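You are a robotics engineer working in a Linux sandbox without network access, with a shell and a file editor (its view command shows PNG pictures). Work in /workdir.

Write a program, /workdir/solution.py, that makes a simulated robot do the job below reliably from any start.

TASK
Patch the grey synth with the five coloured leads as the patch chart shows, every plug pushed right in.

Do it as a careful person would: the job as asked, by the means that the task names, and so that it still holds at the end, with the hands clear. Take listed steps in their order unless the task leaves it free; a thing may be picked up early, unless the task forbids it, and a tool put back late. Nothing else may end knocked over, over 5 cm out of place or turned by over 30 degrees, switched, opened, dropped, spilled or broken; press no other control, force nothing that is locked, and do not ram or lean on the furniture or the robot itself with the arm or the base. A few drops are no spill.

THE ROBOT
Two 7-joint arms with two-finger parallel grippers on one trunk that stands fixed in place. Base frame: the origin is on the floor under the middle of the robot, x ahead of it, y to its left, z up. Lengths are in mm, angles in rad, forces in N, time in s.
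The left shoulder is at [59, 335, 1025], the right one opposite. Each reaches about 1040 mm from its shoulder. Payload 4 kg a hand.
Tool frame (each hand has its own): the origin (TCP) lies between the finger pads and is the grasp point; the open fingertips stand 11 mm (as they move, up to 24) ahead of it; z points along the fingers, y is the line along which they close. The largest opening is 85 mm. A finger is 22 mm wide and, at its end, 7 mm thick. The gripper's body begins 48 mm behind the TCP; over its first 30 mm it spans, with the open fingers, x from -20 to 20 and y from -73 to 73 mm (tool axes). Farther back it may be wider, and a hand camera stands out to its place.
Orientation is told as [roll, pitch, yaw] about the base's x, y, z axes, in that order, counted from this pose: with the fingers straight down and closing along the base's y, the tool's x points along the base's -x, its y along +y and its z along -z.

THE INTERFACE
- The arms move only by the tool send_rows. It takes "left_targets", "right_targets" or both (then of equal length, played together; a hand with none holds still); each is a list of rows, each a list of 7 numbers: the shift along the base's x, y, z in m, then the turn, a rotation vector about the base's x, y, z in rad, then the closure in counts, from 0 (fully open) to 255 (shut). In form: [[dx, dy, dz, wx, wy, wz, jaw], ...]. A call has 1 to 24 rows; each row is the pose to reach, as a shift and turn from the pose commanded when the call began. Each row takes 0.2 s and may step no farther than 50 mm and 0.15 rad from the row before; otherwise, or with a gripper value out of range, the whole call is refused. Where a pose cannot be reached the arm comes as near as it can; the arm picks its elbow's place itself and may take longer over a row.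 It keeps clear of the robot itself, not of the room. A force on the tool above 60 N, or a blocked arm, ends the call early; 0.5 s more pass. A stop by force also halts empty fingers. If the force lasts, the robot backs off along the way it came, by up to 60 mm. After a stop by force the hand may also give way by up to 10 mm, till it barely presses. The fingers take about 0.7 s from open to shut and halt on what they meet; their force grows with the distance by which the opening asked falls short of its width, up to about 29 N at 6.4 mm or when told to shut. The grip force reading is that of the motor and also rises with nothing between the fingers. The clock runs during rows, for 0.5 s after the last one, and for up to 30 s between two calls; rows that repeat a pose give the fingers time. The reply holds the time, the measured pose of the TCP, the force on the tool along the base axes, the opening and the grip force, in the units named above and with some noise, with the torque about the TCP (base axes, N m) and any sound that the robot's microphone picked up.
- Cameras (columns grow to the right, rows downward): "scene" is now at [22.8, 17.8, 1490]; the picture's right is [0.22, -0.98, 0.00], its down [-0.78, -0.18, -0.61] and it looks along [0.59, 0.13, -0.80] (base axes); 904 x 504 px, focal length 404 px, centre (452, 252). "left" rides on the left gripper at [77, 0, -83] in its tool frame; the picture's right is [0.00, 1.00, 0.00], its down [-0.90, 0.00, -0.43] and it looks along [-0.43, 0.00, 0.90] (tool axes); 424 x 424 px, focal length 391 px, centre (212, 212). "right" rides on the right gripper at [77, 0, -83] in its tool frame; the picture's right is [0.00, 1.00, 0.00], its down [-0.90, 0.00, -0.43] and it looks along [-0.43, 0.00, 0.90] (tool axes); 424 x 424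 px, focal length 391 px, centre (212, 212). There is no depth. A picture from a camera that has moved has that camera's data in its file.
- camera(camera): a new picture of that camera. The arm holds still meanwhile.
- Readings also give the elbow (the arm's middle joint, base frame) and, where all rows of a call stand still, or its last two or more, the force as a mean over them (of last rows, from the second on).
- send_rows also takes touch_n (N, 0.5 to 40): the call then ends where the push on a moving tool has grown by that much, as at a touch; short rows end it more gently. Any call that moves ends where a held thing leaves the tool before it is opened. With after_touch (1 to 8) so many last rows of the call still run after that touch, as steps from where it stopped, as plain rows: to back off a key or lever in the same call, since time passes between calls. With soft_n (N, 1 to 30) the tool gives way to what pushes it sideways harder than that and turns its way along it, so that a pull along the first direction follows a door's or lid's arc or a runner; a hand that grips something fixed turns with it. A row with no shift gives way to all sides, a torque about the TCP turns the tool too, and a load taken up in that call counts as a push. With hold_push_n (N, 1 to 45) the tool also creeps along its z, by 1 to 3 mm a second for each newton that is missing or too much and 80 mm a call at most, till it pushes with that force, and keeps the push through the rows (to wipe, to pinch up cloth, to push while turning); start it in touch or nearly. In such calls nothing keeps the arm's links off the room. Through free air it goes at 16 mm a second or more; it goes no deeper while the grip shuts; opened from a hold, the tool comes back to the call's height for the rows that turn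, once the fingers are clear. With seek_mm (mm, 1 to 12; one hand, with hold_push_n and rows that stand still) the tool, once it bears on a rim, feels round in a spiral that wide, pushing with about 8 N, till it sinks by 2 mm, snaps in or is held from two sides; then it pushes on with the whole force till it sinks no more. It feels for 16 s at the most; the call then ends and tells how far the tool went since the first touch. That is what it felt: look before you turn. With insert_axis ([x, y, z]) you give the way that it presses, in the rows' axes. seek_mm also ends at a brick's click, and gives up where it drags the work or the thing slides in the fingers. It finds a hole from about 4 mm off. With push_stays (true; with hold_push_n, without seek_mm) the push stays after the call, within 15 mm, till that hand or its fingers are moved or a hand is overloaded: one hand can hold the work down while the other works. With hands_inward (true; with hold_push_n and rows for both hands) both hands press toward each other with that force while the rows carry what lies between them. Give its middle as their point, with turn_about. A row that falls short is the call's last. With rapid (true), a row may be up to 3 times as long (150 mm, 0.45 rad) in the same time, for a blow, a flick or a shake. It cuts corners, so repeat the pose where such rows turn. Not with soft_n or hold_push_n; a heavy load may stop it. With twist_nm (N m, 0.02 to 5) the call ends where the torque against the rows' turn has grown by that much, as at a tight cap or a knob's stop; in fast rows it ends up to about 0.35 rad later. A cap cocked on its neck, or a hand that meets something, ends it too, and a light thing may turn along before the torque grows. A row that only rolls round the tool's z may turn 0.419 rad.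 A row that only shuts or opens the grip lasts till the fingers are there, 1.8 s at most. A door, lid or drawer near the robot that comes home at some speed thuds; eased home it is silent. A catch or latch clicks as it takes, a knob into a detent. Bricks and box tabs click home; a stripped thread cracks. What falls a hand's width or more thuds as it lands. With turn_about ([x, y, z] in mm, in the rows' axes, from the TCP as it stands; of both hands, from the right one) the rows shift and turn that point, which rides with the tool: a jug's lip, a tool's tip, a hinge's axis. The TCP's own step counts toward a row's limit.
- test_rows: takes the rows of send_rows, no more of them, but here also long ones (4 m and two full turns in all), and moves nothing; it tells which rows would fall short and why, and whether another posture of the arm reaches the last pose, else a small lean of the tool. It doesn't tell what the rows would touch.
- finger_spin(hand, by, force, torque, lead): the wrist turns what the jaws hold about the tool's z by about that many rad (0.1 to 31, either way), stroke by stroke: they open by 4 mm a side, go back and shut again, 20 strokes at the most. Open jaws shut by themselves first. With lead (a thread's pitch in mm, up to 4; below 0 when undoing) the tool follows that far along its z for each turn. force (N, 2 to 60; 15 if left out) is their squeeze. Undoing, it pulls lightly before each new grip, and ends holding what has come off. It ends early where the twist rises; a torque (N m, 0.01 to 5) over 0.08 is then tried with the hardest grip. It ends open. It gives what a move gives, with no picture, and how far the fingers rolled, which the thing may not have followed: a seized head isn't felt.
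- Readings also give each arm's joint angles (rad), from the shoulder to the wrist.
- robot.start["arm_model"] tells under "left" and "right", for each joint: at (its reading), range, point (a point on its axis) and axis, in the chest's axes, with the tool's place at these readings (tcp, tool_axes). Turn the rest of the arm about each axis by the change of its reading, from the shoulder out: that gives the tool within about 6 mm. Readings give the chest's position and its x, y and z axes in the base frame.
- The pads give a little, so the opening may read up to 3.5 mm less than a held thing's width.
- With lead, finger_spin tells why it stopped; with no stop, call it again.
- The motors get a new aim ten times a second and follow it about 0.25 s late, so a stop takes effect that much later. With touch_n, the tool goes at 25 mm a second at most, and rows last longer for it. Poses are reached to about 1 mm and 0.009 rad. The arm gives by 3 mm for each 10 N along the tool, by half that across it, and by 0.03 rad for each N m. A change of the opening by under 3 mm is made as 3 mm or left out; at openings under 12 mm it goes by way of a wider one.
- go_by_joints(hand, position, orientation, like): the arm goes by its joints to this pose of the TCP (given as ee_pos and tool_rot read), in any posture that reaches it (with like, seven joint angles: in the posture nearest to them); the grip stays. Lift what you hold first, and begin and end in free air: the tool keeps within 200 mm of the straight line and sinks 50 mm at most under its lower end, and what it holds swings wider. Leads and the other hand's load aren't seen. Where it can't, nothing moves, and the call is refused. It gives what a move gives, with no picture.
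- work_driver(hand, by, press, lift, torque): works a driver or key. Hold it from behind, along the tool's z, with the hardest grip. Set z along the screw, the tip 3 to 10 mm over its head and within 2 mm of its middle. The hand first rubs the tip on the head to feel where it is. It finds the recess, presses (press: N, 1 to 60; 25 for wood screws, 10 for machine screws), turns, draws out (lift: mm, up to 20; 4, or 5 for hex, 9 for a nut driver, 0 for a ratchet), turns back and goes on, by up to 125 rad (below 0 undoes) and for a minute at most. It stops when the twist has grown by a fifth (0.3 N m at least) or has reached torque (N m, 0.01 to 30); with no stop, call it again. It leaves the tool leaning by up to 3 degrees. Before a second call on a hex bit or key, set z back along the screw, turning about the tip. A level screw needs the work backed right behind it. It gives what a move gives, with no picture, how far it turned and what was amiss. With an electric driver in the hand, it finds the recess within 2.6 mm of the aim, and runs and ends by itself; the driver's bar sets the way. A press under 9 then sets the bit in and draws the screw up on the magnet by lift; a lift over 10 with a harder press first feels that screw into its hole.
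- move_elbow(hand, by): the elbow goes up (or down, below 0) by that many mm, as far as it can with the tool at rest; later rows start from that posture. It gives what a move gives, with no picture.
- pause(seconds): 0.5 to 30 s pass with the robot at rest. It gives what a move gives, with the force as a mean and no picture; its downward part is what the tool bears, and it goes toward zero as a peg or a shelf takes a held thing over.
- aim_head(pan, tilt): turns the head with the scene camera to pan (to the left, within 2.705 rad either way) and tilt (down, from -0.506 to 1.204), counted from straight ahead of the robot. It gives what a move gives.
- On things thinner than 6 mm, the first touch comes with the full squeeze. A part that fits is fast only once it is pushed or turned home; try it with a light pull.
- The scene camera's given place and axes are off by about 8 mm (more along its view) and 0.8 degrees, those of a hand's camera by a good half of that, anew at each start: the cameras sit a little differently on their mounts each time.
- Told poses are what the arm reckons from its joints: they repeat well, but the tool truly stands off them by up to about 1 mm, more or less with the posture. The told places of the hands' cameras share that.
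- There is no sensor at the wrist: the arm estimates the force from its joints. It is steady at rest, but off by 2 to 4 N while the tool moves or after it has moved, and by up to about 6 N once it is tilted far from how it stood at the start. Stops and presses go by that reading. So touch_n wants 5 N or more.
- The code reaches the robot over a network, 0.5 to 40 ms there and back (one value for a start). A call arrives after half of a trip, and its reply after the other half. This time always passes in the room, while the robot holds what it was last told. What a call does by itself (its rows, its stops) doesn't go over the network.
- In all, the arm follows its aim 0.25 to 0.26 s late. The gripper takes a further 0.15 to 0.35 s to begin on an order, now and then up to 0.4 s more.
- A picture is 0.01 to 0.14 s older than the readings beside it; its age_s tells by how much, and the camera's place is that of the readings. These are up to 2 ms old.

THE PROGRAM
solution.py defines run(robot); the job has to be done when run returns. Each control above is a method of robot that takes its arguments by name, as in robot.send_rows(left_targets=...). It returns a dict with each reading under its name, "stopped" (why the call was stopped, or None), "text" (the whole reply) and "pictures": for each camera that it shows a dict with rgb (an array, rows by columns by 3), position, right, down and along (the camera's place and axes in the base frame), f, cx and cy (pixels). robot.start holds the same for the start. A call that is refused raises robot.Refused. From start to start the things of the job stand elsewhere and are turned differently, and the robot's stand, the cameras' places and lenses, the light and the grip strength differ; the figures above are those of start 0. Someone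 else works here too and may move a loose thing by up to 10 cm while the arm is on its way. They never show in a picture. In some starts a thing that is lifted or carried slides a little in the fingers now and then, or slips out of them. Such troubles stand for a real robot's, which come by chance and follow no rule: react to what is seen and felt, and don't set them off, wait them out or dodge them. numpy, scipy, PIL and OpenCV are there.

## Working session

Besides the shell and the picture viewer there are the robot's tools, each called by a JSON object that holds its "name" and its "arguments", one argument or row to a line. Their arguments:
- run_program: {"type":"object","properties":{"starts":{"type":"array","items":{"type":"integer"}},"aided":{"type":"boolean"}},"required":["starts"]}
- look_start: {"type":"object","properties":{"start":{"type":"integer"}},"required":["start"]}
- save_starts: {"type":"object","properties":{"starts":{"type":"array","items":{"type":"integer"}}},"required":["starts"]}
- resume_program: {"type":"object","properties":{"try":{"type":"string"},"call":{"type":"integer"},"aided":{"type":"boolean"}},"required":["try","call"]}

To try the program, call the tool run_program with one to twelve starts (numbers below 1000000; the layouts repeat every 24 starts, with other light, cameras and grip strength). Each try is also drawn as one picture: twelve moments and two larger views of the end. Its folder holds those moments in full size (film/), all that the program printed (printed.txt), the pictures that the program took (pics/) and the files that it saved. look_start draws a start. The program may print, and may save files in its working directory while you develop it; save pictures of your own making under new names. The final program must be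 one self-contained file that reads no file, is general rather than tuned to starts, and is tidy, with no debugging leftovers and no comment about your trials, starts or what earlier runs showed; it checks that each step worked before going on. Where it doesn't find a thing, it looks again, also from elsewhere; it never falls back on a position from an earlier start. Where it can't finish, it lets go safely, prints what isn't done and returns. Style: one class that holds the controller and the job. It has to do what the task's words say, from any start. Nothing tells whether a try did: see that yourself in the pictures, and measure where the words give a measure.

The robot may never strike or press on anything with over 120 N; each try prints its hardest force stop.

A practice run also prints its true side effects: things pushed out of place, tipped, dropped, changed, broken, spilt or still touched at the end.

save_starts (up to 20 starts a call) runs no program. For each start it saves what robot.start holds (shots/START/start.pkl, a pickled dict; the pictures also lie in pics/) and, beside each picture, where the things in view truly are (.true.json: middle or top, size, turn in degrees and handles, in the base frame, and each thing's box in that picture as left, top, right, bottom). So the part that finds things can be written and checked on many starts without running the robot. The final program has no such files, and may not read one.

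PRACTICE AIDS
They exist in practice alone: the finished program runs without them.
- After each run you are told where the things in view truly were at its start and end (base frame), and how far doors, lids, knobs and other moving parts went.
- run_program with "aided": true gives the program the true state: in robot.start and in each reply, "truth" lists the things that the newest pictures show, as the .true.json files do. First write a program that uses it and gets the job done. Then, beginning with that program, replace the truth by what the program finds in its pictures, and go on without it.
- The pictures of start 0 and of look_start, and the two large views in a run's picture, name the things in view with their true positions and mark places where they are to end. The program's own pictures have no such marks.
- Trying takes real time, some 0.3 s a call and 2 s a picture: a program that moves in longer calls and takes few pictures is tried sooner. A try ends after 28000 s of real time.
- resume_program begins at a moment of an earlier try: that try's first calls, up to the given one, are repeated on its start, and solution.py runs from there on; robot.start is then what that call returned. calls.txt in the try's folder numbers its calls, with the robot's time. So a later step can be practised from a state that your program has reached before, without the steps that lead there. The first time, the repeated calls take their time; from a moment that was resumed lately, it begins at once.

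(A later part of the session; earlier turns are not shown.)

```bash
cd /workdir && wc -l src/* && cat src/a_head.py src/b_move.py
```

```text
  255 src/a_head.py
  153 src/b_move.py
  211 src/c_see.py
   97 src/d_map.py
  222 src/e_plan.py
  329 src/f_act.py
   53 src/z_dbg.py
 1320 total
"""Patches the synth as its chart shows, one plug at a time, with the left hand.

Lengths are in mm, angles in rad. A hand pose is [x, y, z, yaw, roll, tilt]: the camera side of the
hand faces the heading yaw, the fingers point ahead by tilt, and the hand leans to its right by roll.
Places at the synth are (u, d, h): right of the panel's middle, in front of it and over the table.
"""
from contextlib import suppress
from functools import cache
from itertools import permutations
from types import SimpleNamespace

import cv2
import numpy as np
from scipy import ndimage
from scipy.optimize import least_squares
from scipy.spatial import KDTree
from scipy.spatial.transform import Rotation

TABLE = 730.0
UP = np.array([0.0, 0.0, 1.0])

# The hand, in its tool frame.
TCP = np.zeros(3)
LENS = np.array([77.0, 0.0, -83.0])
FINGER_REACH, FINGER_HALF_WIDTH = 23.5, 11.0
FINGERTIP = np.array([0.0, 0.0, FINGER_REACH])
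OPEN, FOR_PLUG, FOR_CORD, SHUT = 0, 196, 214, 255
# Cross-sections (z, x from, x to, half-width in y) of the nearly shut hand and wrist, and of the camera.
HAND_SECTIONS = ((23, -11, 11, 18), (0, -13, 13, 25), (-26, -16, 16, 41), (-62, -16, 16, 64), (-90, -36, 36, 46),
                 (-140, -42, 42, 42), (-160, -48, 80, 50), (-360, -48, 48, 55))
CAMERA_SECTIONS = ((-72, 55, 102, 24), (-115, 55, 112, 24))
# Ways to take a plug, the best first: the hand's tilt, and how far ahead of the plug's middle the fingers reach.
GRIPS = ((0.26, 9.0), (0.26, 4.0), (0.39, 5.0), (0.52, 6.0))
CORD_GRIPS = ((0.0, 11.0), (0.26, 16.0))
LEAN = np.radians(30)

# The left arm: how near and far its wrist can be from the shoulder, and the room that its elbow needs.
SHOULDER, WRIST = np.array([59.0, 335.0, 1025.0]), np.array([0.0, 0.0, -309.0])
WRIST_RANGE, ELBOW_RADIUS, HEAD_ROOM = (260.0, 712.0), 75.0, 170.0
AMPLE, MM_A_RAD = 65.0, 200.0     # a posture's margin that is enough, and what a joint's angle counts for in it
HOME, HOME_POSTURE = np.array([520.0, 200.0, 1010.0, 0.0, 0.0, 0.15]), np.array([0.3, 0.3, 0.0, 1.7, 0.0, 1.0, -0.3])
PARKED = np.array([360.0, 340.0, 1120.0, 0.0, 0.0, 0.0])      # clear of the work and of the head camera's view

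# The synth. Jacks 0 to 6 are the upper row and 7 to 13 the lower one, each from the left.
SYNTH_HALF_WIDTH, SYNTH_DEPTH, SYNTH_HEIGHT = 158.0, 99.0, 100.0
JACKS = np.array([(-123.5 + 38 * k + 19 * row, 0, 72.5 - 35 * row) for row in (0, 1) for k in range(7)])

# The chart draws the panel enlarged on a leaning card, its upper jacks at this height.
CHART_SCALE, CHART_LEAN, CHART_HEIGHT = 1.3, np.radians(30), 125.0

# A plug, along its axis from its middle.
PIN_TIP, BARREL_FRONT, BARREL_BACK, BOOT_END = 27.0, 13.0, -17.0, -27.0
PLUG_RADIUS, CORD_RADIUS, PIN_LENGTH = 6.0, 1.45, PIN_TIP - BARREL_FRONT

# A lead that is held by one plug: the height at which it hangs free, and where the tip of the other one then is.
HANG_HEIGHT, HANG_TILT = 360.0, 0.5
HANGS_BEHIND, HANGS_BELOW = 85.0, 315.0
LEASH = 225.0           # how far from the cord's end at a jack its other end may be laid

CARRY_HEIGHT, TOW_HEIGHT = 95.0, 18.0
TOW_LIMIT = 320.0       # the least x to which a cord is towed
SNAG_FORCE = 8.0
PUSH_FORCE = 24.0       # more would shift the synth
SAG = 1.2               # how far the pin's tip dips under a light push
# Where the pin feels for a jack (right, up), and the dips that a plug may have in the fingers.
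PROBES = sorted(((1.8 * column, 2.0 * row + column % 2) for column in range(-2, 3) for row in range(-4, 4)),
                key=lambda offset: np.hypot(1.5 * offset[0], offset[1] - 0.3))[:27]
DIPS = (0.0, 0.13, -0.1, 0.26)
ROOM = 18.0             # free space that the fingers need beside a plug's axis
ROUNDS = 60
# Where the table is mapped from: how far to either side, in front of the panel and up.
SURVEYS = ((190, 90, 370), (270, 190, 370), (260, 10, 330), (110, 130, 280))

# Hue, its tolerance and the saturation of the coloured leads.
HUES = {'red': (2, 14, 0.66), 'yellow': (46, 11, 0.72), 'green': (130, 35, 0.44), 'blue': (219, 20, 0.60)}
COLOURS = (*HUES, 'white')


def ahead(yaw):
    """The level unit vector with that heading."""
    return np.array([np.cos(yaw), np.sin(yaw), 0.0])


def hand_axes(yaw, roll, tilt):
    """The tool's axes, as columns."""
    return Rotation.from_euler('ZXY', [yaw, roll, -tilt]).as_matrix() * [1, -1, -1]


def nearest_turn(angle, reference):
    """The same direction as angle, within half a turn of reference."""
    return reference + (angle - reference + np.pi) % (2 * np.pi) - np.pi


def shifted(pose, point):
    """A hand's pose, told for another point of its tool frame."""
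    return np.r_[pose[:3] + hand_axes(*pose[3:]) @ point, pose[3:]]


def tool_frames(poses, point=TCP, step=45.0):
    """The tool's places and axes, a row apart, that take a point of it through the poses."""
    poses = np.array(poses, float)
    path = [poses[0]]
    for stop in poses[1:]:
        turn = np.abs(stop[3:] - path[-1][3:]).sum()
        way = np.linalg.norm(stop[:3] - path[-1][:3]) + turn * np.linalg.norm(point)
        path += list(np.linspace(path[-1], stop, 2 + int(max(way / step, turn / 0.14)))[1:])
    return [(pose[:3] - hand_axes(*pose[3:]) @ point, hand_axes(*pose[3:])) for pose in path]


def grid(*ranges):
    """All combinations of the given values, one to a row."""
    return np.stack(np.meshgrid(*ranges, indexing='ij'), -1).reshape(-1, len(ranges)).astype(float)


def batches(rows, size=10000):
    return np.array_split(rows, 1 + len(rows) // size)


def span(half, step):
    return np.arange(-half, half + step / 2, step)


def placed(points, poses):
    """Points (ahead, left, ...) of a thing at each of its poses (x, y, yaw): poses by points by coordinates."""
    points, poses = np.asarray(points, float), np.atleast_2d(poses)
    cos, sin = np.cos(poses[:, 2:3]), np.sin(poses[:, 2:3])
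    result = np.repeat(points[None], len(poses), 0)
    result[..., 0] = poses[:, 0:1] + cos * points[:, 0] - sin * points[:, 1]
    result[..., 1] = poses[:, 1:2] + sin * points[:, 0] + cos * points[:, 1]
    return result


def relative(points, pose):
    """How far ahead and to the left of a pose (x, y, yaw) the points are."""
    return placed(points[:, :2] - pose[:2], [0, 0, -pose[2]])[0].T


def polyline(*corners, step=4.0):
    """Points along the straight lines from corner to corner."""
    return np.concatenate([np.linspace(a, b, 2 + int(np.linalg.norm(np.subtract(b, a)) / step))
                           for a, b in zip(corners, corners[1:])])


def heading(offsets):
    return np.arctan2(offsets[..., 1], offsets[..., 0])


def risk(room, doubt):
    """The chance that the fingers find too little room, where so much is expected."""
    return 1 / (1 + np.exp((room - ROOM) / doubt))


def cheapest(options):
    """Of some pairs of a cost and a choice, the one that costs least."""
    return min(options, key=lambda option: option[0], default=(np.inf, None))


def unit(vector):
    return vector / np.linalg.norm(vector)


def hand_outline():
    """Points along the edges of the hand, in its tool frame."""
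    return np.concatenate([polyline(*[(section[x], y * section[3], section[0]) for section in sections], step=12)
                           for sections in (HAND_SECTIONS, CAMERA_SECTIONS) for x in (1, 2) for y in (-1, 0, 1)])


@cache
def lean_for(jack, filled):
    """The roll with which the hand passes the plugs in the filled jacks round a jack; None if there is none."""
    u, _, h = (JACKS[list(filled - {jack})] - JACKS[jack]).T
    z, _, _, half_width = np.transpose(HAND_SECTIONS)
    for lean in (0, LEAN, -LEAN):
        aside, up = u * np.cos(lean) - h * np.sin(lean), u * np.sin(lean) + h * np.cos(lean)
        if (np.abs(aside) > PLUG_RADIUS + np.interp(up, FINGER_REACH - 2 - z, half_width, left=-np.inf)).all():
            return lean
    return None


def camera_pose(x, y, z, yaw, tilt):
    """The hand's pose that has its camera at a place."""
    return shifted(np.array([x, y, z, yaw, 0, tilt]), -LENS)


def table_grasp(pose, tilt, front):
    """The hand's pose with its fingertips just over the table, reaching to front ahead of a pose (x, y, yaw)."""
    low = FINGER_REACH * np.cos(tilt) + FINGER_HALF_WIDTH * np.sin(tilt)
    fore = FINGER_REACH * np.sin(tilt) + FINGER_HALF_WIDTH * np.cos(tilt)
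    yaw = nearest_turn(pose[2], heading(pose[:2] - SHOULDER[:2]) + 0.25)
    return np.r_[np.r_[pose[:2], TABLE + low + 0.8] + ahead(yaw) * (front - fore), yaw, 0, tilt]


def held(pose, grasp):
    """A plug at a pose (x, y, yaw) on the table as a grasp holds it: its tip in the tool frame and the hand's tilt."""
    tip = np.r_[pose[:2], TABLE + PLUG_RADIUS] + PIN_TIP * ahead(grasp[3])
    return SimpleNamespace(tip=(tip - grasp[:3]) @ hand_axes(*grasp[3:]) * [1, 0, 1], tilt=grasp[5])


def tip_in(grip):
    """Where in the tool frame a grip holds the tip of a plug."""
    return held(np.zeros(3), table_grasp(np.zeros(3), *grip)).tip


def sample(image, pixels):
    """The image's values at pixels (..., column and row); zero outside it."""
    return ndimage.map_coordinates(image, np.moveaxis(pixels[..., ::-1], -1, 0), order=1)


def tints(rgb):
    """For each coloured lead, how well each pixel fits its colour, from 0 to 1; then hue and saturation."""
    hue, saturation, value = cv2.split(cv2.cvtColor(rgb / np.float32(255), cv2.COLOR_RGB2HSV))
    saturation = saturation * value / (value + 0.05)
    fits = {}
    for colour, (middle, tolerance, full) in HUES.items():
        off = np.abs((hue - middle + 180) % 360 - 180)
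        fits[colour] = np.clip((saturation / full - 0.2) / 0.65, 0, 1) * np.clip(3 - 2.5 * off / tolerance, 0, 1)
    return fits, hue, saturation


def bright_strips(light, tinted, known):
    """How much each pixel of a map looks like part of a bright thing that is no wider than a plug, from 0 to 1."""
    light = cv2.GaussianBlur(light, (0, 0), 0.8)
    usual = ndimage.percentile_filter(np.where(known, light, np.median(light[known]))[2::5, 2::5], 70, 11)
    bare = np.where(cv2.dilate(tinted, np.ones((5, 5))) < 0.4, light, cv2.resize(usual, light.shape[::-1]))
    ground = cv2.morphologyEx(np.where(known, bare, np.float32(255)), cv2.MORPH_OPEN,
                              cv2.getStructuringElement(cv2.MORPH_ELLIPSE, (17, 17)))
    return np.clip((light / (ground + 1) - 1.14) / 0.26, 0, 1)


class Patcher:
    """Finds the synth, reads its chart, and patches it lead by lead."""

    def __init__(self, robot):
        self.robot = robot
        self.state = robot.start
        self.jaw = OPEN
        self.yaw = 0.0                # the hand's last yaw, which tells which way round it has turned
        self.mount = np.zeros(6)      # how the hand camera truly sits: shift and turn in its own axes
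        self.panel = None             # x, y and yaw of the foot of the panel's middle
        self.sightings = []           # (view, jack, pixel)
        self.chart = None             # x, y and yaw of the drawing on the chart
        self.patch = {}               # colour: its two jacks
        self.filled = {}              # jack: colour
        self.checked = True           # whether the synth and its plugs are known to be as noted
        self.popped = False           # whether a plug was heard coming out since they were looked at
        self.wall = SHOULDER[1] + 120     # the y of the wall on the left; taken as close till it is seen
        self.edge = None              # the x of the table's front edge
        self.offsets = [SAG / 2 * UP]     # from jacks as seen to where the pin was best aimed
        self.map = None
        self.attempts = []            # (colour, place) of each plug or cord that has been tried for
        self.drapes = []              # (colour, place) from which each lead has been let down
        self.setbacks = dict.fromkeys(COLOURS, 0)     # how often each lead had to be laid out or was not found
        self.presses = [0] * len(JACKS)               # how often the plug in each jack has been pressed again
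        self.outline = hand_outline()

    # ------------------------------------------------------------------ moving

    def tool(self, hand='left'):
        """The measured place and axes of a tool."""
        turn = Rotation.from_euler('xyz', self.state[hand + '_tool_rot']).as_matrix()
        return np.array(self.state[hand + '_ee_pos'], float), turn * [-1, 1, -1]

    def pose(self, point=TCP):
        """The left hand's pose, told for a point of its tool frame."""
        place, axes = self.tool()
        yaw, roll, pitch = Rotation.from_matrix(axes * [1, -1, -1]).as_euler('ZXY')
        return np.r_[place + axes @ point, nearest_turn(yaw, self.yaw), roll, -pitch]

    def send(self, rows, **options):
        """Sends rows of a shift and a turn to the left hand, which keeps its grip."""
        self.state = self.robot.send_rows(left_targets=[[*map(float, row), self.jaw] for row in rows], **options)
        self.yaw = self.pose()[3]
        self.popped |= self.heard('pop')

    def heard(self, sound):
        return any(line.startswith('heard') and sound in line for line in self.state['text'].splitlines())

    def travel(self, *stops, point=TCP, step=45.0, rest=1, **options):
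        """Takes a point of the tool through the poses given. Tells whether it arrived."""
        frames = tool_frames([self.pose(point), *stops], point, step)
        frames += frames[-1:] * rest
        while len(frames) > 1:
            if len(self.safe_part(frames[:21])) < len(frames[:21]):
                self.state = self.robot.move_elbow(hand='left', by=150)
            (place, axes), *following = self.safe_part(frames[:21])
            if not following:
                return False
            self.send([np.r_[(p - place) / 1000, Rotation.from_matrix(a @ axes.T).as_rotvec()] for p, a in following],
                      **options)
            if self.state['stopped'] or np.linalg.norm(self.tool()[0] - following[-1][0]) > 12:
                return False
            frames = frames[len(following):]
        miss = self.pose(point) - stops[-1]
        return np.linalg.norm(miss[:3]) < 4 and np.linalg.norm(miss[3:]) < 0.04

    def settle(self, pose, point=TCP):
        """Takes out what little is left between the measured pose and the one wanted. Tells whether it is little."""
        for _ in range(2):
            miss = self.pose(point) - pose
            if np.linalg.norm(miss[:3]) > 3:
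                return False
            if np.linalg.norm(miss[:3]) > 0.4 or np.linalg.norm(miss[3:]) > 0.006:
                self.travel(pose, point=point, step=5)
        return np.linalg.norm((self.pose(point) - pose)[:3]) < 2.5

    def nudge(self, shift, step=2.5, rest=2):
        """Shifts the commanded pose, which differs from the measured one while the hand pushes."""
        count = 1 + int(np.linalg.norm(shift) / step)
        self.send([np.r_[np.asarray(shift) * min(k / count, 1) / 1000, 0, 0, 0] for k in range(1, count + rest + 1)])

    def set_jaw(self, jaw):
        """Moves the fingers and gives their opening."""
        self.jaw = jaw
        self.send([np.zeros(6)] * 2)
        return self.state['left_grip_width']

    def force(self):
        return np.array(self.state['left_wrist_force'], float)

    def posture(self):
        return np.array([self.state['left_joint angles']], float)

    def arm(self, postures):
        """For each row of joint angles: the joints' places and axes, and the tool's place and axes."""
        model = self.robot.start['arm_model']['left']
        turn = np.tile(np.transpose(self.state['chest axes']), (len(postures), 1, 1))
        shift, joints, spins = self.state['chest position'], [], []
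        for point, axis, angles in zip(model['point'], model['axis'], (postures - model['at']).T):
            joints.append(turn @ point + shift)
            spins.append(turn @ axis)
            turn = Rotation.from_rotvec(spins[-1] * angles[:, None]).as_matrix() @ turn
            shift = joints[-1] - turn @ point
        tool = turn @ np.transpose(model['tool_axes'])
        return np.stack(joints, 1), np.stack(spins, 1), turn @ model['tcp'] + shift, tool

    def foresee(self, postures, frames):
        """What becomes of each posture at each of the tool frames, which the arm follows by the least joint motion."""
        course = []
        for place, axes in frames:
            for _ in range(2):
                joints, spins, tcp, tool = self.arm(postures)
                effects = np.concatenate([np.cross(spins, tcp[:, None] - joints) / 1000, spins], 2)
                miss = np.c_[(place - tcp) / 1000, Rotation.from_matrix(axes @ tool.transpose(0, 2, 1)).as_rotvec()]
                damped = effects.transpose(0, 2, 1) @ effects + 2e-4 * np.eye(6)
                postures = postures + (effects @ np.linalg.solve(damped, miss[..., None]))[..., 0]
            course.append(postures)
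        return np.array(course)

    def margins(self, postures):
        """How far each posture keeps the elbow from the wall and the head, and the joints from their ends."""
        low, high = np.transpose(self.robot.start['arm_model']['left']['range'])
        x, y, _ = self.arm(postures.reshape(-1, 7))[0][:, 3].T.reshape(3, *postures.shape[:-1])
        return np.minimum.reduce([self.wall - ELBOW_RADIUS - y, np.hypot(x, y) - HEAD_ROOM,
                                  MM_A_RAD * np.minimum(postures - low, high - postures).min(-1)])

    def safe_part(self, frames):
        """The first tool frames, as far as the arm keeps its margins."""
        margins = self.margins(self.foresee(self.posture(), frames))[:, 0]
        return frames[:np.cumprod(margins > min(margins[0] - 2, 0)).sum()]

    def ease(self, postures, frames):
        """The least margin of each posture along the frames; also from a straight wrist, where it would flip."""
        course = self.foresee(postures, frames)
        return np.minimum(self.margins(course), MM_A_RAD * np.abs(course[..., 5])).min(0)

    def best_posture(self, pose, *then):
        """Of the postures at a pose that the arm can swing to, the best for the poses to follow, and its ease."""
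        guesses = HOME_POSTURE + np.outer(span(1.8, 0.15), [0.7, 0, 1, 0, -0.3, 0, 0])
        postures = self.foresee(guesses, tool_frames([HOME] * 3 + [pose] * 3))[-1]
        flipped = postures * [1, 1, 1, 1, 1, -1, 1] + np.pi * np.array([0, 0, 0, 0, 1, 0, 1])
        postures = nearest_turn(np.r_[postures, flipped], 0)
        swings = np.linspace(self.posture(), postures, 12)[1:]
        _, _, places, axes = self.arm(swings.reshape(-1, 7))
        hands = (places[:, None] + self.outline[::4] @ axes.transpose(0, 2, 1)).reshape(*swings.shape[:2], -1, 3)
        free = ((hands[..., 1] < self.wall - 4) & (hands[..., 2] > min(TABLE + 115, pose[2] - 45))).all((0, 2))
        free &= self.margins(swings).min(0) >= min(self.margins(self.posture())[0], 0)
        free &= np.abs(postures[:, [0, 2]]).max(1) < np.pi / 2      # the elbow stays in front
        scores = np.minimum(self.ease(postures, tool_frames([pose, *then])), AMPLE) - 4 * np.abs(postures[:, 4])
        scores[~free] = -np.inf
        return postures[scores.argmax()], scores.max()

    def swing(self, pose, posture):
        """Takes the hand to a pose by the joints."""
        turn = Rotation.from_matrix(hand_axes(*pose[3:]) * [-1, 1, -1]).as_euler('xyz')
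        self.state = self.robot.go_by_joints(hand='left', position=pose[:3].tolist(), orientation=turn.tolist(),
                                             like=posture.tolist())
        self.yaw = pose[3]

    def fly(self, pose, *then):
        """Takes the empty hand to a pose, if need be in a new posture that suits the poses to follow."""
        as_it_is = self.ease(self.posture(), tool_frames([self.pose(), pose, *then]))[0]
        if as_it_is < AMPLE - 15:
            posture, score = self.best_posture(pose, *then)
            self.note('   posture', round(as_it_is), '->', round(max(score, -999)), posture)
            if score > as_it_is:
                with suppress(self.robot.Refused):
                    self.swing(pose, posture)
        return self.travel(pose, rest=3)

    def clear_the_stage(self):
        """Parks the right hand and takes the left one home, where its camera is on the far side."""
        shift = (np.array([380, -400, 1120]) - self.tool('right')[0]) / 1000
        count = 1 + int(np.linalg.norm(shift) / 0.045)
        self.state = self.robot.send_rows(
            right_targets=[[*map(float, shift * k / count), 0, 0, 0, OPEN] for k in range(1, count + 1)])
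        self.travel(np.r_[HOME[:3], self.pose()[3:]])
        self.swing(HOME, HOME_POSTURE)
```

```bash
cd /workdir && cat src/c_see.py
```

```text
    # ------------------------------------------------------------------ pictures

    def look(self, camera='left'):
        """A new picture, with its colour cast taken out."""
        picture = self.robot.camera(camera=camera)['pictures'][camera]
        rgb = np.asarray(picture['rgb'], np.float32)
        grey = rgb.mean(2)
        neutral = (grey > 40) & (grey < 235) & (np.ptp(rgb, axis=2) < 0.25 * grey)
        if neutral.sum() > 500:
            rgb = rgb / np.median(rgb[neutral] / grey[neutral][:, None], 0)
        return SimpleNamespace(
            rgb=cv2.GaussianBlur(rgb, (0, 0), 0.6), on_hand=camera == 'left', tool=self.tool(),
            place=np.array(picture['position'], float), f=picture['f'],
            axes=np.array([picture['right'], picture['down'], picture['along']], float).T,
            centre=np.array([picture['cx'], picture['cy']]) - 0.5)

    def look_from(self, *stations, then=()):
        """Pictures with the hand's camera at each station (x, y, z, yaw, tilt), ready for the poses to follow."""
        self.jaw, views = OPEN, []
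        for station in stations:
            self.fly(camera_pose(*station), *then)
            views.append(self.look())
        return views

    def project(self, view, points):
        """The pixels (column, row) at which a view shows points."""
        seen = (points - view.place) @ view.axes
        if view.on_hand:
            seen = (seen - self.mount[:3]) @ Rotation.from_rotvec(self.mount[3:]).as_matrix()
        return view.centre + view.f * seen[..., :2] / np.maximum(seen[..., 2:], 1)

    # ------------------------------------------------------------------ the synth

    def at(self, places):
        """Base coordinates of places (u, d, h)."""
        x, y, yaw = self.panel
        return [x, y, TABLE] + np.asarray(places, float) @ [ahead(yaw - np.pi / 2), -ahead(yaw), UP]

    def local(self, points):
        """The places (u, d, h) of points in base coordinates."""
        x, y, yaw = self.panel
        return (np.asarray(points, float) - [x, y, TABLE]) @ np.transpose([ahead(yaw - np.pi / 2), -ahead(yaw), UP])

    def best_pose(self, view, parts, poses):
        """The pose (x, y, yaw) at which a model fits a view best, and its score.

        Each part is a set of points (ahead, left, height), an image and the weight of its mean at these points.
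        """
        scores = np.concatenate([
            sum(weight * sample(image, self.project(view, placed(points + TABLE * UP, some))).mean(1)
                for points, image, weight in parts)
            for some in batches(poses)])
        return poses[scores.argmax()], scores.max()

    def match_synth(self, view, poses):
        """Fits a grey box with brown cheeks to a view, starting from the best of the poses given."""
        red, green, blue = cv2.split(view.rgb)
        warm = (red - blue) / (red + blue + 20)
        brown = np.clip(warm / 0.2, 0, 1) * np.clip((red - green) / (red + green + 20) / 0.08, 0, 1)
        cheeks = np.r_[grid(np.linspace(5, 90, 7), (-154, 154), [100]), grid([-1], (-154, 154), np.linspace(10, 90, 7))]
        beside = np.r_[grid((15, 45, 80), (-140, 140), [97]), grid([0], (-140, 140), (20, 50, 80))]
        lid = grid((8, 30, 88), np.linspace(-135, 135, 10), [97])
        parts = (cheeks, brown, 1), (beside, brown, -0.7), (lid, np.clip(-warm / 0.06, -1, 1), 0.4)
        rough, _ = self.best_pose(view, parts, poses)
        return self.best_pose(view, parts, rough + grid(span(16, 2), span(8, 1), span(0.1, 0.01)))

    def read_chart(self, view):
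        """Which jacks the chart's drawing of the panel joins by each colour; None if it doesn't read clearly."""
        def drawn(places):
            down = CHART_SCALE * (JACKS[0, 2] - places[:, 2])
            return np.c_[-down * np.sin(CHART_LEAN), -CHART_SCALE * places[:, 0],
                         CHART_HEIGHT - down * np.cos(CHART_LEAN)]
        fits, _, saturation = tints(view.rgb)
        grey = view.rgb.mean(2)
        light = grey / cv2.medianBlur(np.clip(grey, 1, 255).astype(np.uint8), 41)
        marked = np.maximum.reduce([*fits.values(), np.clip(2.2 - 2.5 * light, 0, 1)])
        bluish = np.clip((view.rgb[..., 2] - view.rgb[..., 0]) / (grey + 10) / 0.15, 0, 1) * (1 - marked)
        dots = np.concatenate([JACKS + [u, 0, h] for u, h in ((0, 0), (3, 0), (-3, 0), (0, 3), (0, -3))])
        band, paper = grid((-138, -104, 124, 138), [0], (68, 82)), grid((-138, -124, 104, 140), [0], (30, 44))
        parts = ((drawn(dots), marked, 1), (drawn(JACKS + [19, 0, 0]), marked, -0.5),
                 (drawn(band), bluish, 0.4), (drawn(paper), bluish, -0.4))
        rough, _ = self.best_pose(view, parts, grid(np.arange(780, 1060, 8), np.arange(-100, 480, 6), span(0.42, 0.06)))
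        pose, score = self.best_pose(view, parts, rough + grid(span(12, 2), span(6, 1), span(0.06, 0.015)))
        pixels = self.project(view, placed(drawn(dots) + TABLE * UP, pose)[0])
        fits['white'] = np.clip(2.5 * light - 1.6, 0, 1) * (saturation < 0.2)
        patch = {}
        for colour, fit in fits.items():
            rows = sample(fit, pixels).reshape(-1, 2, len(JACKS) // 2).mean(0)
            second, first = np.sort(rows)[:, -2:].T
            if score < 0.7 or (first < 0.4).any() or (second > first / 2).any():
                return None
            patch[colour] = (int(rows[0].argmax()), int(rows[1].argmax()) + len(JACKS) // 2)
        self.chart = pose
        return patch if len(set(sum(patch.values(), ()))) == 2 * len(patch) else None

    def find_patch(self, overview):
        """Reads the chart until two pictures agree."""
        self.chart = self.panel + [220, 0, 0]
        readings = [self.read_chart(overview)]
        for aside, back in ((0, 330), (-70, 340), (70, 340), (-140, 360), (140, 360), (0, 300)):
            station = (self.chart[0] - back, min(self.chart[1] + aside, self.wall - 120), TABLE + 430, 0, 1.05)
            patch = self.read_chart(*self.look_from(station))
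            if patch and patch in readings:
                return patch
            readings.append(patch)
        raise RuntimeError('the chart could not be read')

    def find_edges(self, view):
        """The x of the bright table's front edge and the y of its left one, where the wall is."""
        def darkest_step(xs, ys, axis, inward):
            points = grid(xs, ys, [TABLE]).reshape(len(xs), len(ys), 3)
            inside, outside = (sample(light, self.project(view, points + way * np.array(inward))) for way in (1, -1))
            return np.median(inside - outside, 1 - axis).argmax()
        light = np.log(view.rgb.mean(2) + 5)
        xs, ys = np.arange(250, self.panel[0] - 150, 2), np.arange(self.panel[1] + 200, 700, 2)
        front = xs[darkest_step(xs, self.panel[1] + span(220, 10), 0, (7, 0, 0))]
        return np.array([front, ys[darkest_step(front + np.arange(20, 400, 10), ys, 1, (0, -7, 0))]])

    def plugs_shown(self, view):
        """The filled jacks where a view shows the plug; white is too like the panel to be told."""
        fits, barrel = tints(view.rgb)[0], grid([0], (6, 14, 22), [0])
        return {jack for jack, colour in self.filled.items() if colour in fits
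                and sample(fits[colour], self.project(view, self.at(JACKS[jack] + barrel))).mean() > 0.6}

    def sight_jacks(self, view, reach=4):
        """Sightings of the empty jacks that show within reach of where they are expected."""
        across, step = span(7 + reach, 0.25), 0.25
        patch = grid(across, [0], across)
        ring = np.clip((np.hypot(*np.meshgrid(span(7, step), span(7, step))) - 5.5) / 0.8 + 0.5, 0, 1)
        grey, found = view.rgb.mean(2), []
        for jack in set(range(len(JACKS))) - self.plugs_shown(view):
            pixels = self.project(view, self.at(JACKS[jack] + patch))
            if pixels.min() < 0 or pixels.max() > len(grey) - 1:
                continue
            fit = cv2.matchTemplate(sample(grey, pixels).reshape(len(across), -1), ring.astype(np.float32),
                                    cv2.TM_CCOEFF_NORMED)
            best = np.unravel_index(fit.argmax(), fit.shape)
            if fit.max() > 0.7 and 0 < min(best) and max(best) < len(fit) - 1:
                u, h = np.array(ndimage.center_of_mass(np.maximum(fit - fit.max() + 0.04, 0))) * step - reach
                found.append((view, jack, self.project(view, self.at(JACKS[jack] + [u, 0, h]))))
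        return found

    def fit_panel(self):
        """Fits the panel's pose and the camera's seat to all sightings. Gives the usual miss in pixels."""
        def misses(values):
            self.panel, self.mount = values[:3], values[3:]
            jacks = self.at(JACKS)
            return np.concatenate([self.project(view, jacks[jack]) - pixel for view, jack, pixel in self.sightings]
                                  + [self.mount / ([8] * 3 + [0.016] * 3)])
        fit = least_squares(misses, np.r_[self.panel, self.mount], loss='soft_l1',
                            x_scale=[1, 1, 0.005] + [1] * 3 + [0.005] * 3)
        return np.median(np.abs(misses(fit.x)))

    def follow_panel(self, *views):
        """Takes up small shifts of the synth. Tells whether its jacks and plugs are still about where they were."""
        sightings, before = [sighting for view in views for sighting in self.sight_jacks(view, 7)], self.panel

        def misses(panel):
            self.panel = panel
            jacks = self.at(JACKS)
            return np.concatenate([self.project(view, jacks[jack]) - pixel for view, jack, pixel in sightings]
                                  + [(panel - before) / [4, 4, 0.01]])
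        fit = least_squares(misses, before, loss='soft_l1', x_scale=[1, 1, 0.005])
        miss = np.median(np.abs(misses(fit.x)))
        self.note('   follow', len(sightings), round(miss, 2), (self.panel - before) * [1, 1, 100])
        return miss < 1.5 and len(sightings) + sum(len(self.plugs_shown(view)) for view in views) > len(views)

    def panel_station(self, u, yaw):
        """A station from which the hand's camera sees a part of the panel as squarely as the arm allows."""
        stations = [(*self.at([u, d, 215]), yaw, tilt) for d, tilt in ((110, 0.78), (90, 0.67), (70, 0.55))]
        return next((station for station in stations if self.reaches(camera_pose(*station))), stations[-1])

    def find_panel(self):
        """Finds the synth with the head camera, then measures its jacks with the hand's. Gives the head's view."""
        anywhere = grid(np.arange(480, 880, 10), np.arange(-200, 520, 5), span(0.7, 0.07))
        for pan, hand_y in ((0.25, PARKED[1]), (0.05, PARKED[1]), (0.4, -100)):
            self.fly(np.r_[PARKED[0], hand_y, PARKED[2:]])
            self.state = self.robot.aim_head(pan=pan, tilt=0.85)
            overview = self.look('scene')
            self.panel, score = self.match_synth(overview, anywhere)
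            if score < 0.5:
                continue
            rough, corner = self.panel, self.find_edges(overview)
            self.edge, self.wall = corner
            view, = self.look_from((*self.at([0, 150, 340]), rough[2], 0.78))
            self.panel, _ = self.match_synth(view, rough + grid(span(40, 4), span(40, 3), span(0.16, 0.02)))
            self.sightings = self.sight_jacks(view, 9)
            if len(self.sightings) < 2:
                continue
            self.fit_panel()
            for view in self.look_from(*[self.panel_station(u, self.panel[2] / 2 + turn)
                                         for u, turn in ((-70, 0), (0, -0.5), (0, 0.5), (70, 0))]):
                self.sightings += self.sight_jacks(view, 7)
                miss = self.fit_panel()
            if miss < 1 and len(self.sightings) > 7:
                self.edge, self.wall = corner + (self.panel - rough)[:2]
                return overview
        raise RuntimeError('the synth was not found')

    def stands_out(self, view, jack):
        """How far the back of a plug's barrel shows out from where it is when right in; zero if it doesn't show."""
        colour, shifts, aside = self.filled[jack], span(12, 0.1), 4.7
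        image = np.log(view.rgb.mean(2) + 5) if colour == 'white' else tints(view.rgb)[0][colour]
        back, outward = self.at(JACKS[jack] + [0, BARREL_FRONT - BARREL_BACK, 0]), -ahead(self.panel[2])
        side = np.cross(outward, back - view.place)
        rim = np.sqrt(PLUG_RADIUS ** 2 - aside ** 2) * abs((back - view.place) @ outward) / np.linalg.norm(side)
        edges = grid(rim + shifts, np.outer((-1, 1), aside + span(0.5, 0.5)).ravel())
        profile = sample(image, self.project(view, back + edges @ [outward, side / np.linalg.norm(side)]))
        fall = -ndimage.gaussian_filter1d(profile.reshape(len(shifts), -1).mean(1), 5, order=1, mode='nearest')
        return shifts[fall.argmax()] if fall.max() > 0.004 else 0.0
```

```bash
cd /workdir && cat src/f_act.py
```

```text
    # ------------------------------------------------------------------ handling a plug

    def look_closely(self, grasp, way, point):
        """Maps the table afresh from over a grasp, with the arm ready to take a point of the tool along a way."""
        station = (*grasp[:2], TABLE + 230, grasp[3], 0.35)
        if not self.reaches(camera_pose(*station)):
            station = (max(grasp[0], 450), np.clip(grasp[1], -130, self.wall - 70), TABLE + 230, 0, 0.2)
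        self.draw_map(*self.look_from(station, then=[grasp, *(shifted(pose, -point) for pose in way)]), fresh=0.35)

    def grip(self, grasp, jaw):
        """Comes down on a grasp and shuts the fingers. Gives their opening, or 0 if something is in the way."""
        self.set_jaw(jaw)
        over = grasp + np.r_[20 * UP, 0, 0, 0]
        if not self.travel(np.r_[over[:2], self.pose()[2], over[3:]], over, step=20, rest=2):
            return 0
        self.settle(over)
        before = self.force()
        arrived = self.travel(grasp, step=6, rest=2)
        self.note('down', self.pose() - grasp, self.force() - before)
        on_a_cord = (self.force() - before)[2] > 6 or self.pose()[2] > grasp[2] + 1.8
        if not arrived or on_a_cord and jaw == FOR_PLUG:
            return 0
        if jaw == FOR_CORD and not on_a_cord:
            self.nudge(-1.5 * UP)     # a cord is so thin that the fingertips have to touch the table
        self.set_jaw(SHUT)
        return self.set_jaw(SHUT)

    def let_go(self):
        """Opens the fingers a little and leaves the way they point, till the hand is high over everything."""
        if self.jaw == SHUT:
            self.set_jaw(FOR_PLUG)
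            self.set_jaw(FOR_PLUG)
        for _ in range(3):
            here = self.pose()
            away = here + np.r_[-self.tool()[1][:, 2] * np.clip(TABLE + 135 - here[2], 0, 110), 0, 0, 0]
            if self.travel(away, np.r_[away[:2], max(here[2], TABLE + 190), here[3], 0, here[5]], step=25):
                return

    def carry(self, *stops, point=TCP):
        """Like travel, but slowly and minding the force, lest something that has caught shift the synth."""
        for index, stop in enumerate(stops, 1):
            self.travel(stop, point=point, step=15, rest=2 * (index == len(stops)), touch_n=SNAG_FORCE)
            if (self.state['stopped'] or self.state['left_grip_width'] < 1
                    or np.linalg.norm((self.pose(point) - stop)[:3]) > 6):
                self.note('   stalled', self.force(), self.state['left_grip_width'])
                return False
        return True

    def lifting(self, start):
        """The poses by which a lead is lifted from a hand pose till it hangs free in front of the synth."""
        u, d, _ = self.local(start[:3])
        top = self.at([u, np.clip(d, 100, 130), HANG_HEIGHT])
        top[:2] = max(top[0], 450), np.clip(top[1], -80, self.wall - 70)
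        return [np.r_[start[:2], TABLE + CARRY_HEIGHT, start[3:]], np.r_[top, 0, 0, HANG_TILT]]

    def in_front(self, jack):
        """The pose of a plug's tip from which the hand looks at a jack."""
        return self.facing(JACKS[jack, 0], 55, CARRY_HEIGHT + 10, 0.42)

    def way_to(self, jack, start, landing):
        """The poses of a plug's tip from the table to the front of a jack.

        With a landing path the whole lead is lifted, and draped over the others so that its second plug lies free.
        """
        way = self.lifting(start)
        return [*(way + landing if landing else way[:1]), self.in_front(jack)]

    def deliver(self, colour, hold, jack, landing, start):
        """Carries a plug to its jack and pushes it home; if that fails, lays it down at the start of its way."""
        if landing:
            self.drapes.append((colour, landing[0]))
        if self.carry(*self.way_to(jack, self.pose(hold.tip), landing), point=hold.tip) and self.insert(hold, jack):
            self.filled[jack] = colour
            self.checked &= len(self.filled) < 2 * len(COLOURS)
        else:
            self.put_back(start, hold.tip)

    def put_back(self, start, tip):
        """Lowers the plug, if it is still in the hand, to a pose of its tip on the table."""
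        here = self.pose(tip)
        if self.state['left_grip_width'] < PLUG_RADIUS:
            return
        over = [np.r_[pose[:2], max(here[2], TABLE + CARRY_HEIGHT), pose[3:]] for pose in (here, start)]
        if np.linalg.norm(here[:2] - start[:2]) > 15:
            self.travel(*over, point=tip, step=15)
        self.travel(start + np.r_[20 * UP, 0, 0, 0], point=tip, step=15)
        self.carry(start + np.r_[4 * UP, 0, 0, 0], point=tip)

    def lean_at(self, jack):
        return lean_for(jack, frozenset(self.filled))

    def jack_axes(self, jack):
        """The directions into a jack, and to the right and up as the hand leans there."""
        return hand_axes(self.panel[2], self.lean_at(jack), 0) * [1, 1, -1]

    def jack_pose(self, jack, tilt, *offset):
        """The hand's pose, told for the pin's tip, at an offset along a jack's axes."""
        place = self.at(JACKS[jack]) + np.median(self.offsets, 0) + self.jack_axes(jack) @ offset
        return np.r_[place, self.panel[2], self.lean_at(jack), tilt]

    def depth(self, tip, jack):
        """How far the tip of the pin is past a jack's mouth."""
        return (self.pose(tip)[:3] - self.at(JACKS[jack])) @ ahead(self.panel[2])

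    def rock(self, tip):
        """Rocks the pushing hand about the pin, which frees one that binds in its jack."""
        _, axes = self.tool()
        swings = np.sin(np.arange(1, 9) * np.pi / 4)
        turns = [*np.outer(0.07 * swings, axes[:, 1]), *np.outer(0.04 * swings, axes[:, 2]), np.zeros(3)]
        self.send([np.r_[0, 0, 0, turn] for turn in turns], turn_about=(axes @ tip - 8 * ahead(self.panel[2])).tolist())

    def push_home(self, tip, jack, pushed, unloaded):
        """Pushes and rocks a plug on from the depth commanded so far, and eases off. Tells whether it snapped in.

        The snap comes a little before the end, so the push lasts till the plug goes no deeper.
        """
        forward, _, up = self.jack_axes(jack).T
        way, snapped, depth = forward + 0.08 * up, False, self.depth(tip, jack)
        for target in np.repeat((12, 16, 19.5, 22, 25, 28), 2):
            if target == pushed:
                self.rock(tip)
            else:
                self.nudge((target - pushed) * way)
            pushed, before, depth = target, depth, self.depth(tip, jack)
            self.note(' push', pushed, (self.pose(tip)[:3] - self.at(JACKS[jack])) @ self.jack_axes(jack), self.force() - unloaded, 'SNAP' * self.heard('snap'))
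            snapped |= self.heard('snap') and depth > PIN_LENGTH - 6
            home = snapped and pushed > depth + 4 and depth < before + 0.5
            jammed = depth < pushed / 2 - 1.5 or (unloaded - self.force()) @ forward > PUSH_FORCE
            if home or jammed or depth > PIN_LENGTH + 3:
                break
        self.nudge((depth + 1 - pushed) * way, step=4)
        return snapped

    def feel_for(self, hold, jack):
        """Probes till the pin enters a jack. Gives the force before that and the pin's offset; None if it doesn't."""
        forward, _, up = self.jack_axes(jack).T
        for right, high in PROBES:
            aim = self.jack_pose(jack, hold.tilt, -4, right, high)
            self.travel(aim, point=hold.tip, step=3, rest=2)
            if self.state['left_grip_width'] < PLUG_RADIUS or not self.settle(aim, hold.tip):
                self.note('   unsettled', self.pose(hold.tip) - aim)
                return None
            unloaded = self.force()
            self.nudge(11 * forward)
            self.note(' probe', right, high, round(hold.tilt, 2), (self.pose(hold.tip)[:3] - self.at(JACKS[jack])) @ self.jack_axes(jack), self.force() - unloaded, 'roll', round(aim[4], 2))
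            if (depth := self.depth(hold.tip, jack)) > 3:
                return unloaded, self.pose(hold.tip)[:3] - self.at(JACKS[jack]) - depth * forward + SAG * up
            self.nudge(-11 * forward, step=4)
        return None

    def insert(self, hold, jack):
        """From in front of a jack, pushes the plug home; else ends there again.

        If the pin jams in the mouth, the hand sweeps any cord down from the jack and tilts for a dip of the plug.
        """
        forward, _, up = self.jack_axes(jack).T
        level, dips, sweep = hold.tilt, list(DIPS), [(-12, 0, 0)]
        while dips:
            hold.tilt = level + dips.pop(0)
            self.checked = self.follow_panel(self.look())
            over = self.jack_pose(jack, hold.tilt, -14, 0, CARRY_HEIGHT + 5 - JACKS[jack, 2])
            if not self.checked:
                return False
            entered = (self.carry(over, *(self.jack_pose(jack, hold.tilt, *offset) for offset in sweep), point=hold.tip)
                       and self.feel_for(hold, jack))
            if entered:
                unloaded, offset = entered
                if self.push_home(hold.tip, jack, 7, unloaded):
                    self.offsets.append(offset)
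                    return True
                shift = offset - np.median(self.offsets, 0)
                hold.tip, sweep = hold.tip - shift @ self.tool()[1], [(-6, 0, 15), (-6, 0, -14), (-6, 0, 0)]
                dips.sort(key=lambda dip: abs(dip - shift @ up / PIN_LENGTH))
            self.nudge(-max(self.depth(hold.tip, jack) + 14, 0) * forward, step=4)
            if not (self.travel(over, self.in_front(jack), point=hold.tip, step=12, rest=3) and entered):
                break
        self.checked = False
        return False

    def grip_at_jack(self, jack, out=0.0, then=()):
        """Grips a plug that stands in a jack, that far out. Gives its tip and tilt in the hand; None if it has none."""
        grip = next(iter(self.grips_at(jack, self.filled)), None)
        if grip is None:
            raise RuntimeError(f'the {self.filled[jack]} plug cannot be got at')
        high, over, on = (self.jack_pose(jack, grip[0], PIN_LENGTH - out, 0, height) for height in (150, 50, 0))
        hold, self.jaw = SimpleNamespace(tip=tip_in(grip), tilt=grip[0]), FOR_PLUG
        if not (self.fly(*(shifted(pose, -hold.tip) for pose in (high, on, *then)))
                and self.travel(over, point=hold.tip, step=25) and self.carry(on, point=hold.tip)):
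            return None
        hold.unloaded = self.force()
        self.set_jaw(SHUT)
        return hold if abs(self.set_jaw(SHUT) - 2 * PLUG_RADIUS) < 2 else None

    def press_in(self, jack, out):
        """Pushes home a plug that stands that far out of its jack."""
        self.presses[jack] += 1
        if hold := self.grip_at_jack(jack, out):
            self.push_home(hold.tip, jack, PIN_LENGTH - out, hold.unloaded)
        self.let_go()

    def unplug(self, hold, jack):
        """Draws the plug in the hand out of its jack and clear of the others. Tells whether it came."""
        forward, popped, self.checked = ahead(self.panel[2]), self.popped, False
        for _ in range(8):
            self.nudge(-3 * forward)
            self.note(' pull', self.depth(hold.tip, jack), self.force() - hold.unloaded)
            if (self.force() - hold.unloaded) @ forward > PUSH_FORCE:
                self.nudge((PIN_LENGTH - self.depth(hold.tip, jack) + 7) * forward)
                return False
        self.popped = popped
        del self.filled[jack]
        return True

    def drape_again(self, colour):
        """Takes a lead's first plug out and back by another way, as the fingers can't get at its second one."""
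        _, jack, landing = self.plan([colour])
        self.note('==', colour, 'again', jack, self.local(landing[0][:3]).round())
        hold = self.grip_at_jack(jack, then=self.way_to(jack, self.in_front(jack), landing))
        if hold and self.unplug(hold, jack):
            self.carry(self.jack_pose(jack, hold.tilt, -18, 0, CARRY_HEIGHT - JACKS[jack, 2]), point=hold.tip)
            self.deliver(colour, hold, jack, landing, self.facing(JACKS[jack, 0], 180, PLUG_RADIUS, hold.tilt))
        self.let_go()

    def lay_out(self, colour):
        """Tows a lead whose plugs the fingers can't get at by its cord, to where they can. Tells whether it did."""
        self.setbacks[colour] += 1
        self.note('==', colour, 'lay')
        if not (rough := self.tow_for(colour)):
            return False
        self.attempts.append((colour, rough[0]))
        self.look_closely(rough[0], rough[1:], TCP)
        way = self.tow_for(colour, near=rough[0])
        self.note('pinch at', self.uv(rough[0][[0, 1, 3]]), way and self.uv(way[0][[0, 1, 3]]), rough[0][5])
        if pinched := bool(way) and abs(self.grip(way[0], FOR_CORD) - 2 * CORD_RADIUS) < 2:
            self.note('tow', self.state['left_grip_width'], *(self.local(p[:3])[:2].round() for p in way))
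            self.carry(*way[1:])
        self.let_go()
        return pinched

    # ------------------------------------------------------------------ the job

    def check_panel(self):
        """Sees that the synth is in place and its plugs are in, more strictly after the pop of one coming out."""
        places = np.array([-110, 0, 125])
        views = self.look_from(*[self.panel_station(u, self.panel[2]) for u in places])
        if not self.follow_panel(*views):
            self.find_panel()
            return
        empty = {jack for view in views for _, jack, _ in self.sight_jacks(view)}
        self.filled = {jack: colour for jack, colour in self.filled.items() if jack not in empty}
        outs = {jack: self.stands_out(views[np.abs(places - JACKS[jack, 0]).argmin()], jack) for jack in self.filled}
        self.note('inspect', *(f'{self.filled[jack][0]}{jack}:{out:.1f}' for jack, out in outs.items()))
        self.checked, limit, self.popped = True, 2.5 if self.popped else 6, False
        for jack, out in outs.items():
            if out > limit and self.presses[jack] < 2:      # after that it is home by feel
                self.press_in(jack, out)
                self.checked = False

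    def place(self, plug, jack, landing):
        """Takes a plug to its jack, if a close look bears out that the fingers have room for it."""
        self.note('==', plug.colour, jack, self.uv(plug.pose), 'room', round(self.room_at(plug)), 'landing', landing and self.local(landing[0][:3]).round())
        grips = self.grips_at(jack, self.filled)
        grasp = self.grasp_for(plug.pose, grips)
        hold = held(plug.pose, grasp)
        way = self.way_to(jack, shifted(grasp, hold.tip), landing)
        self.look_closely(grasp, [*way, self.jack_pose(jack, hold.tilt, PIN_LENGTH, 0, 0)], hold.tip)
        found = [other for other in self.ready_plugs(plug.colour, grips)
                 if np.linalg.norm((other.pose - plug.pose)[:2]) < 35 and np.cos((other.pose - plug.pose)[2]) > 0.8]
        self.note('close', [(self.uv(other.pose), round(other.score, 2), round(self.room_at(other))) for other in self.loose_plugs(plug.colour)], len(found))
        self.attempts.append((plug.colour, plug.pose))
        if found:
            closer = self.grasp_for(found[0].pose, grips)
            closer[3] = nearest_turn(closer[3], grasp[3])
            if abs(self.grip(closer, FOR_PLUG) - 2 * PLUG_RADIUS) < 2:
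                self.note('shut', self.state['left_grip_width'])
                hold = held(found[0].pose, self.pose())
                self.deliver(plug.colour, hold, jack, landing, self.pose(hold.tip))
            self.let_go()

    def next_step(self):
        """The lead to deal with next, its jack and, if both its plugs are loose, the path that lays down the other."""
        for colour in COLOURS:
            if len(empty := self.empty_jacks(colour)) == 1:
                return colour, *empty, None
        return self.plan([colour for colour in COLOURS if self.empty_jacks(colour)])

    def advance(self, searched):
        """Does what the map calls for. Tells whether that may have moved a lead."""
        colour, jack, landing = self.next_step()
        if plugs := self.ready_plugs(colour, self.grips_at(jack, self.filled)):
            self.place(plugs[0], jack, landing)
            return True
        if not (searched or self.loose_plugs(colour)):
            return False
        if landing:
            return self.lay_out(colour)
        self.drape_again(colour)
        return True

    def patch_all(self):
        """Returns once all the plugs are in and have been looked over."""
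        self.clear_the_stage()
        self.patch = self.find_patch(self.find_panel())
        self.note('panel', self.panel, self.mount, len(self.sightings), 'wall', round(self.wall), 'edge', round(self.edge), self.patch)
        searches = 0
        for _ in range(ROUNDS):
            if self.popped or not self.checked:
                self.check_panel()
            elif len(self.filled) == 2 * len(COLOURS):
                return
            elif not self.survey(searches % len(SURVEYS)):
                self.note('no jacks seen')
                self.checked, searches = False, searches + 1
            else:
                searches = 0 if self.advance(searched=searches > 0) else searches + 1
        raise RuntimeError('too many attempts failed')

    def run(self):
        try:
            self.patch_all()
        except (RuntimeError, self.robot.Refused) as trouble:
            open_leads = [colour for colour in COLOURS if list(self.filled.values()).count(colour) < 2]
            print(f'Not done: {trouble}. Leads not patched: {", ".join(open_leads) or "none"}.')
        self.let_go()
        self.fly(PARKED)


def run(robot):
    Patcher(robot).run()
```

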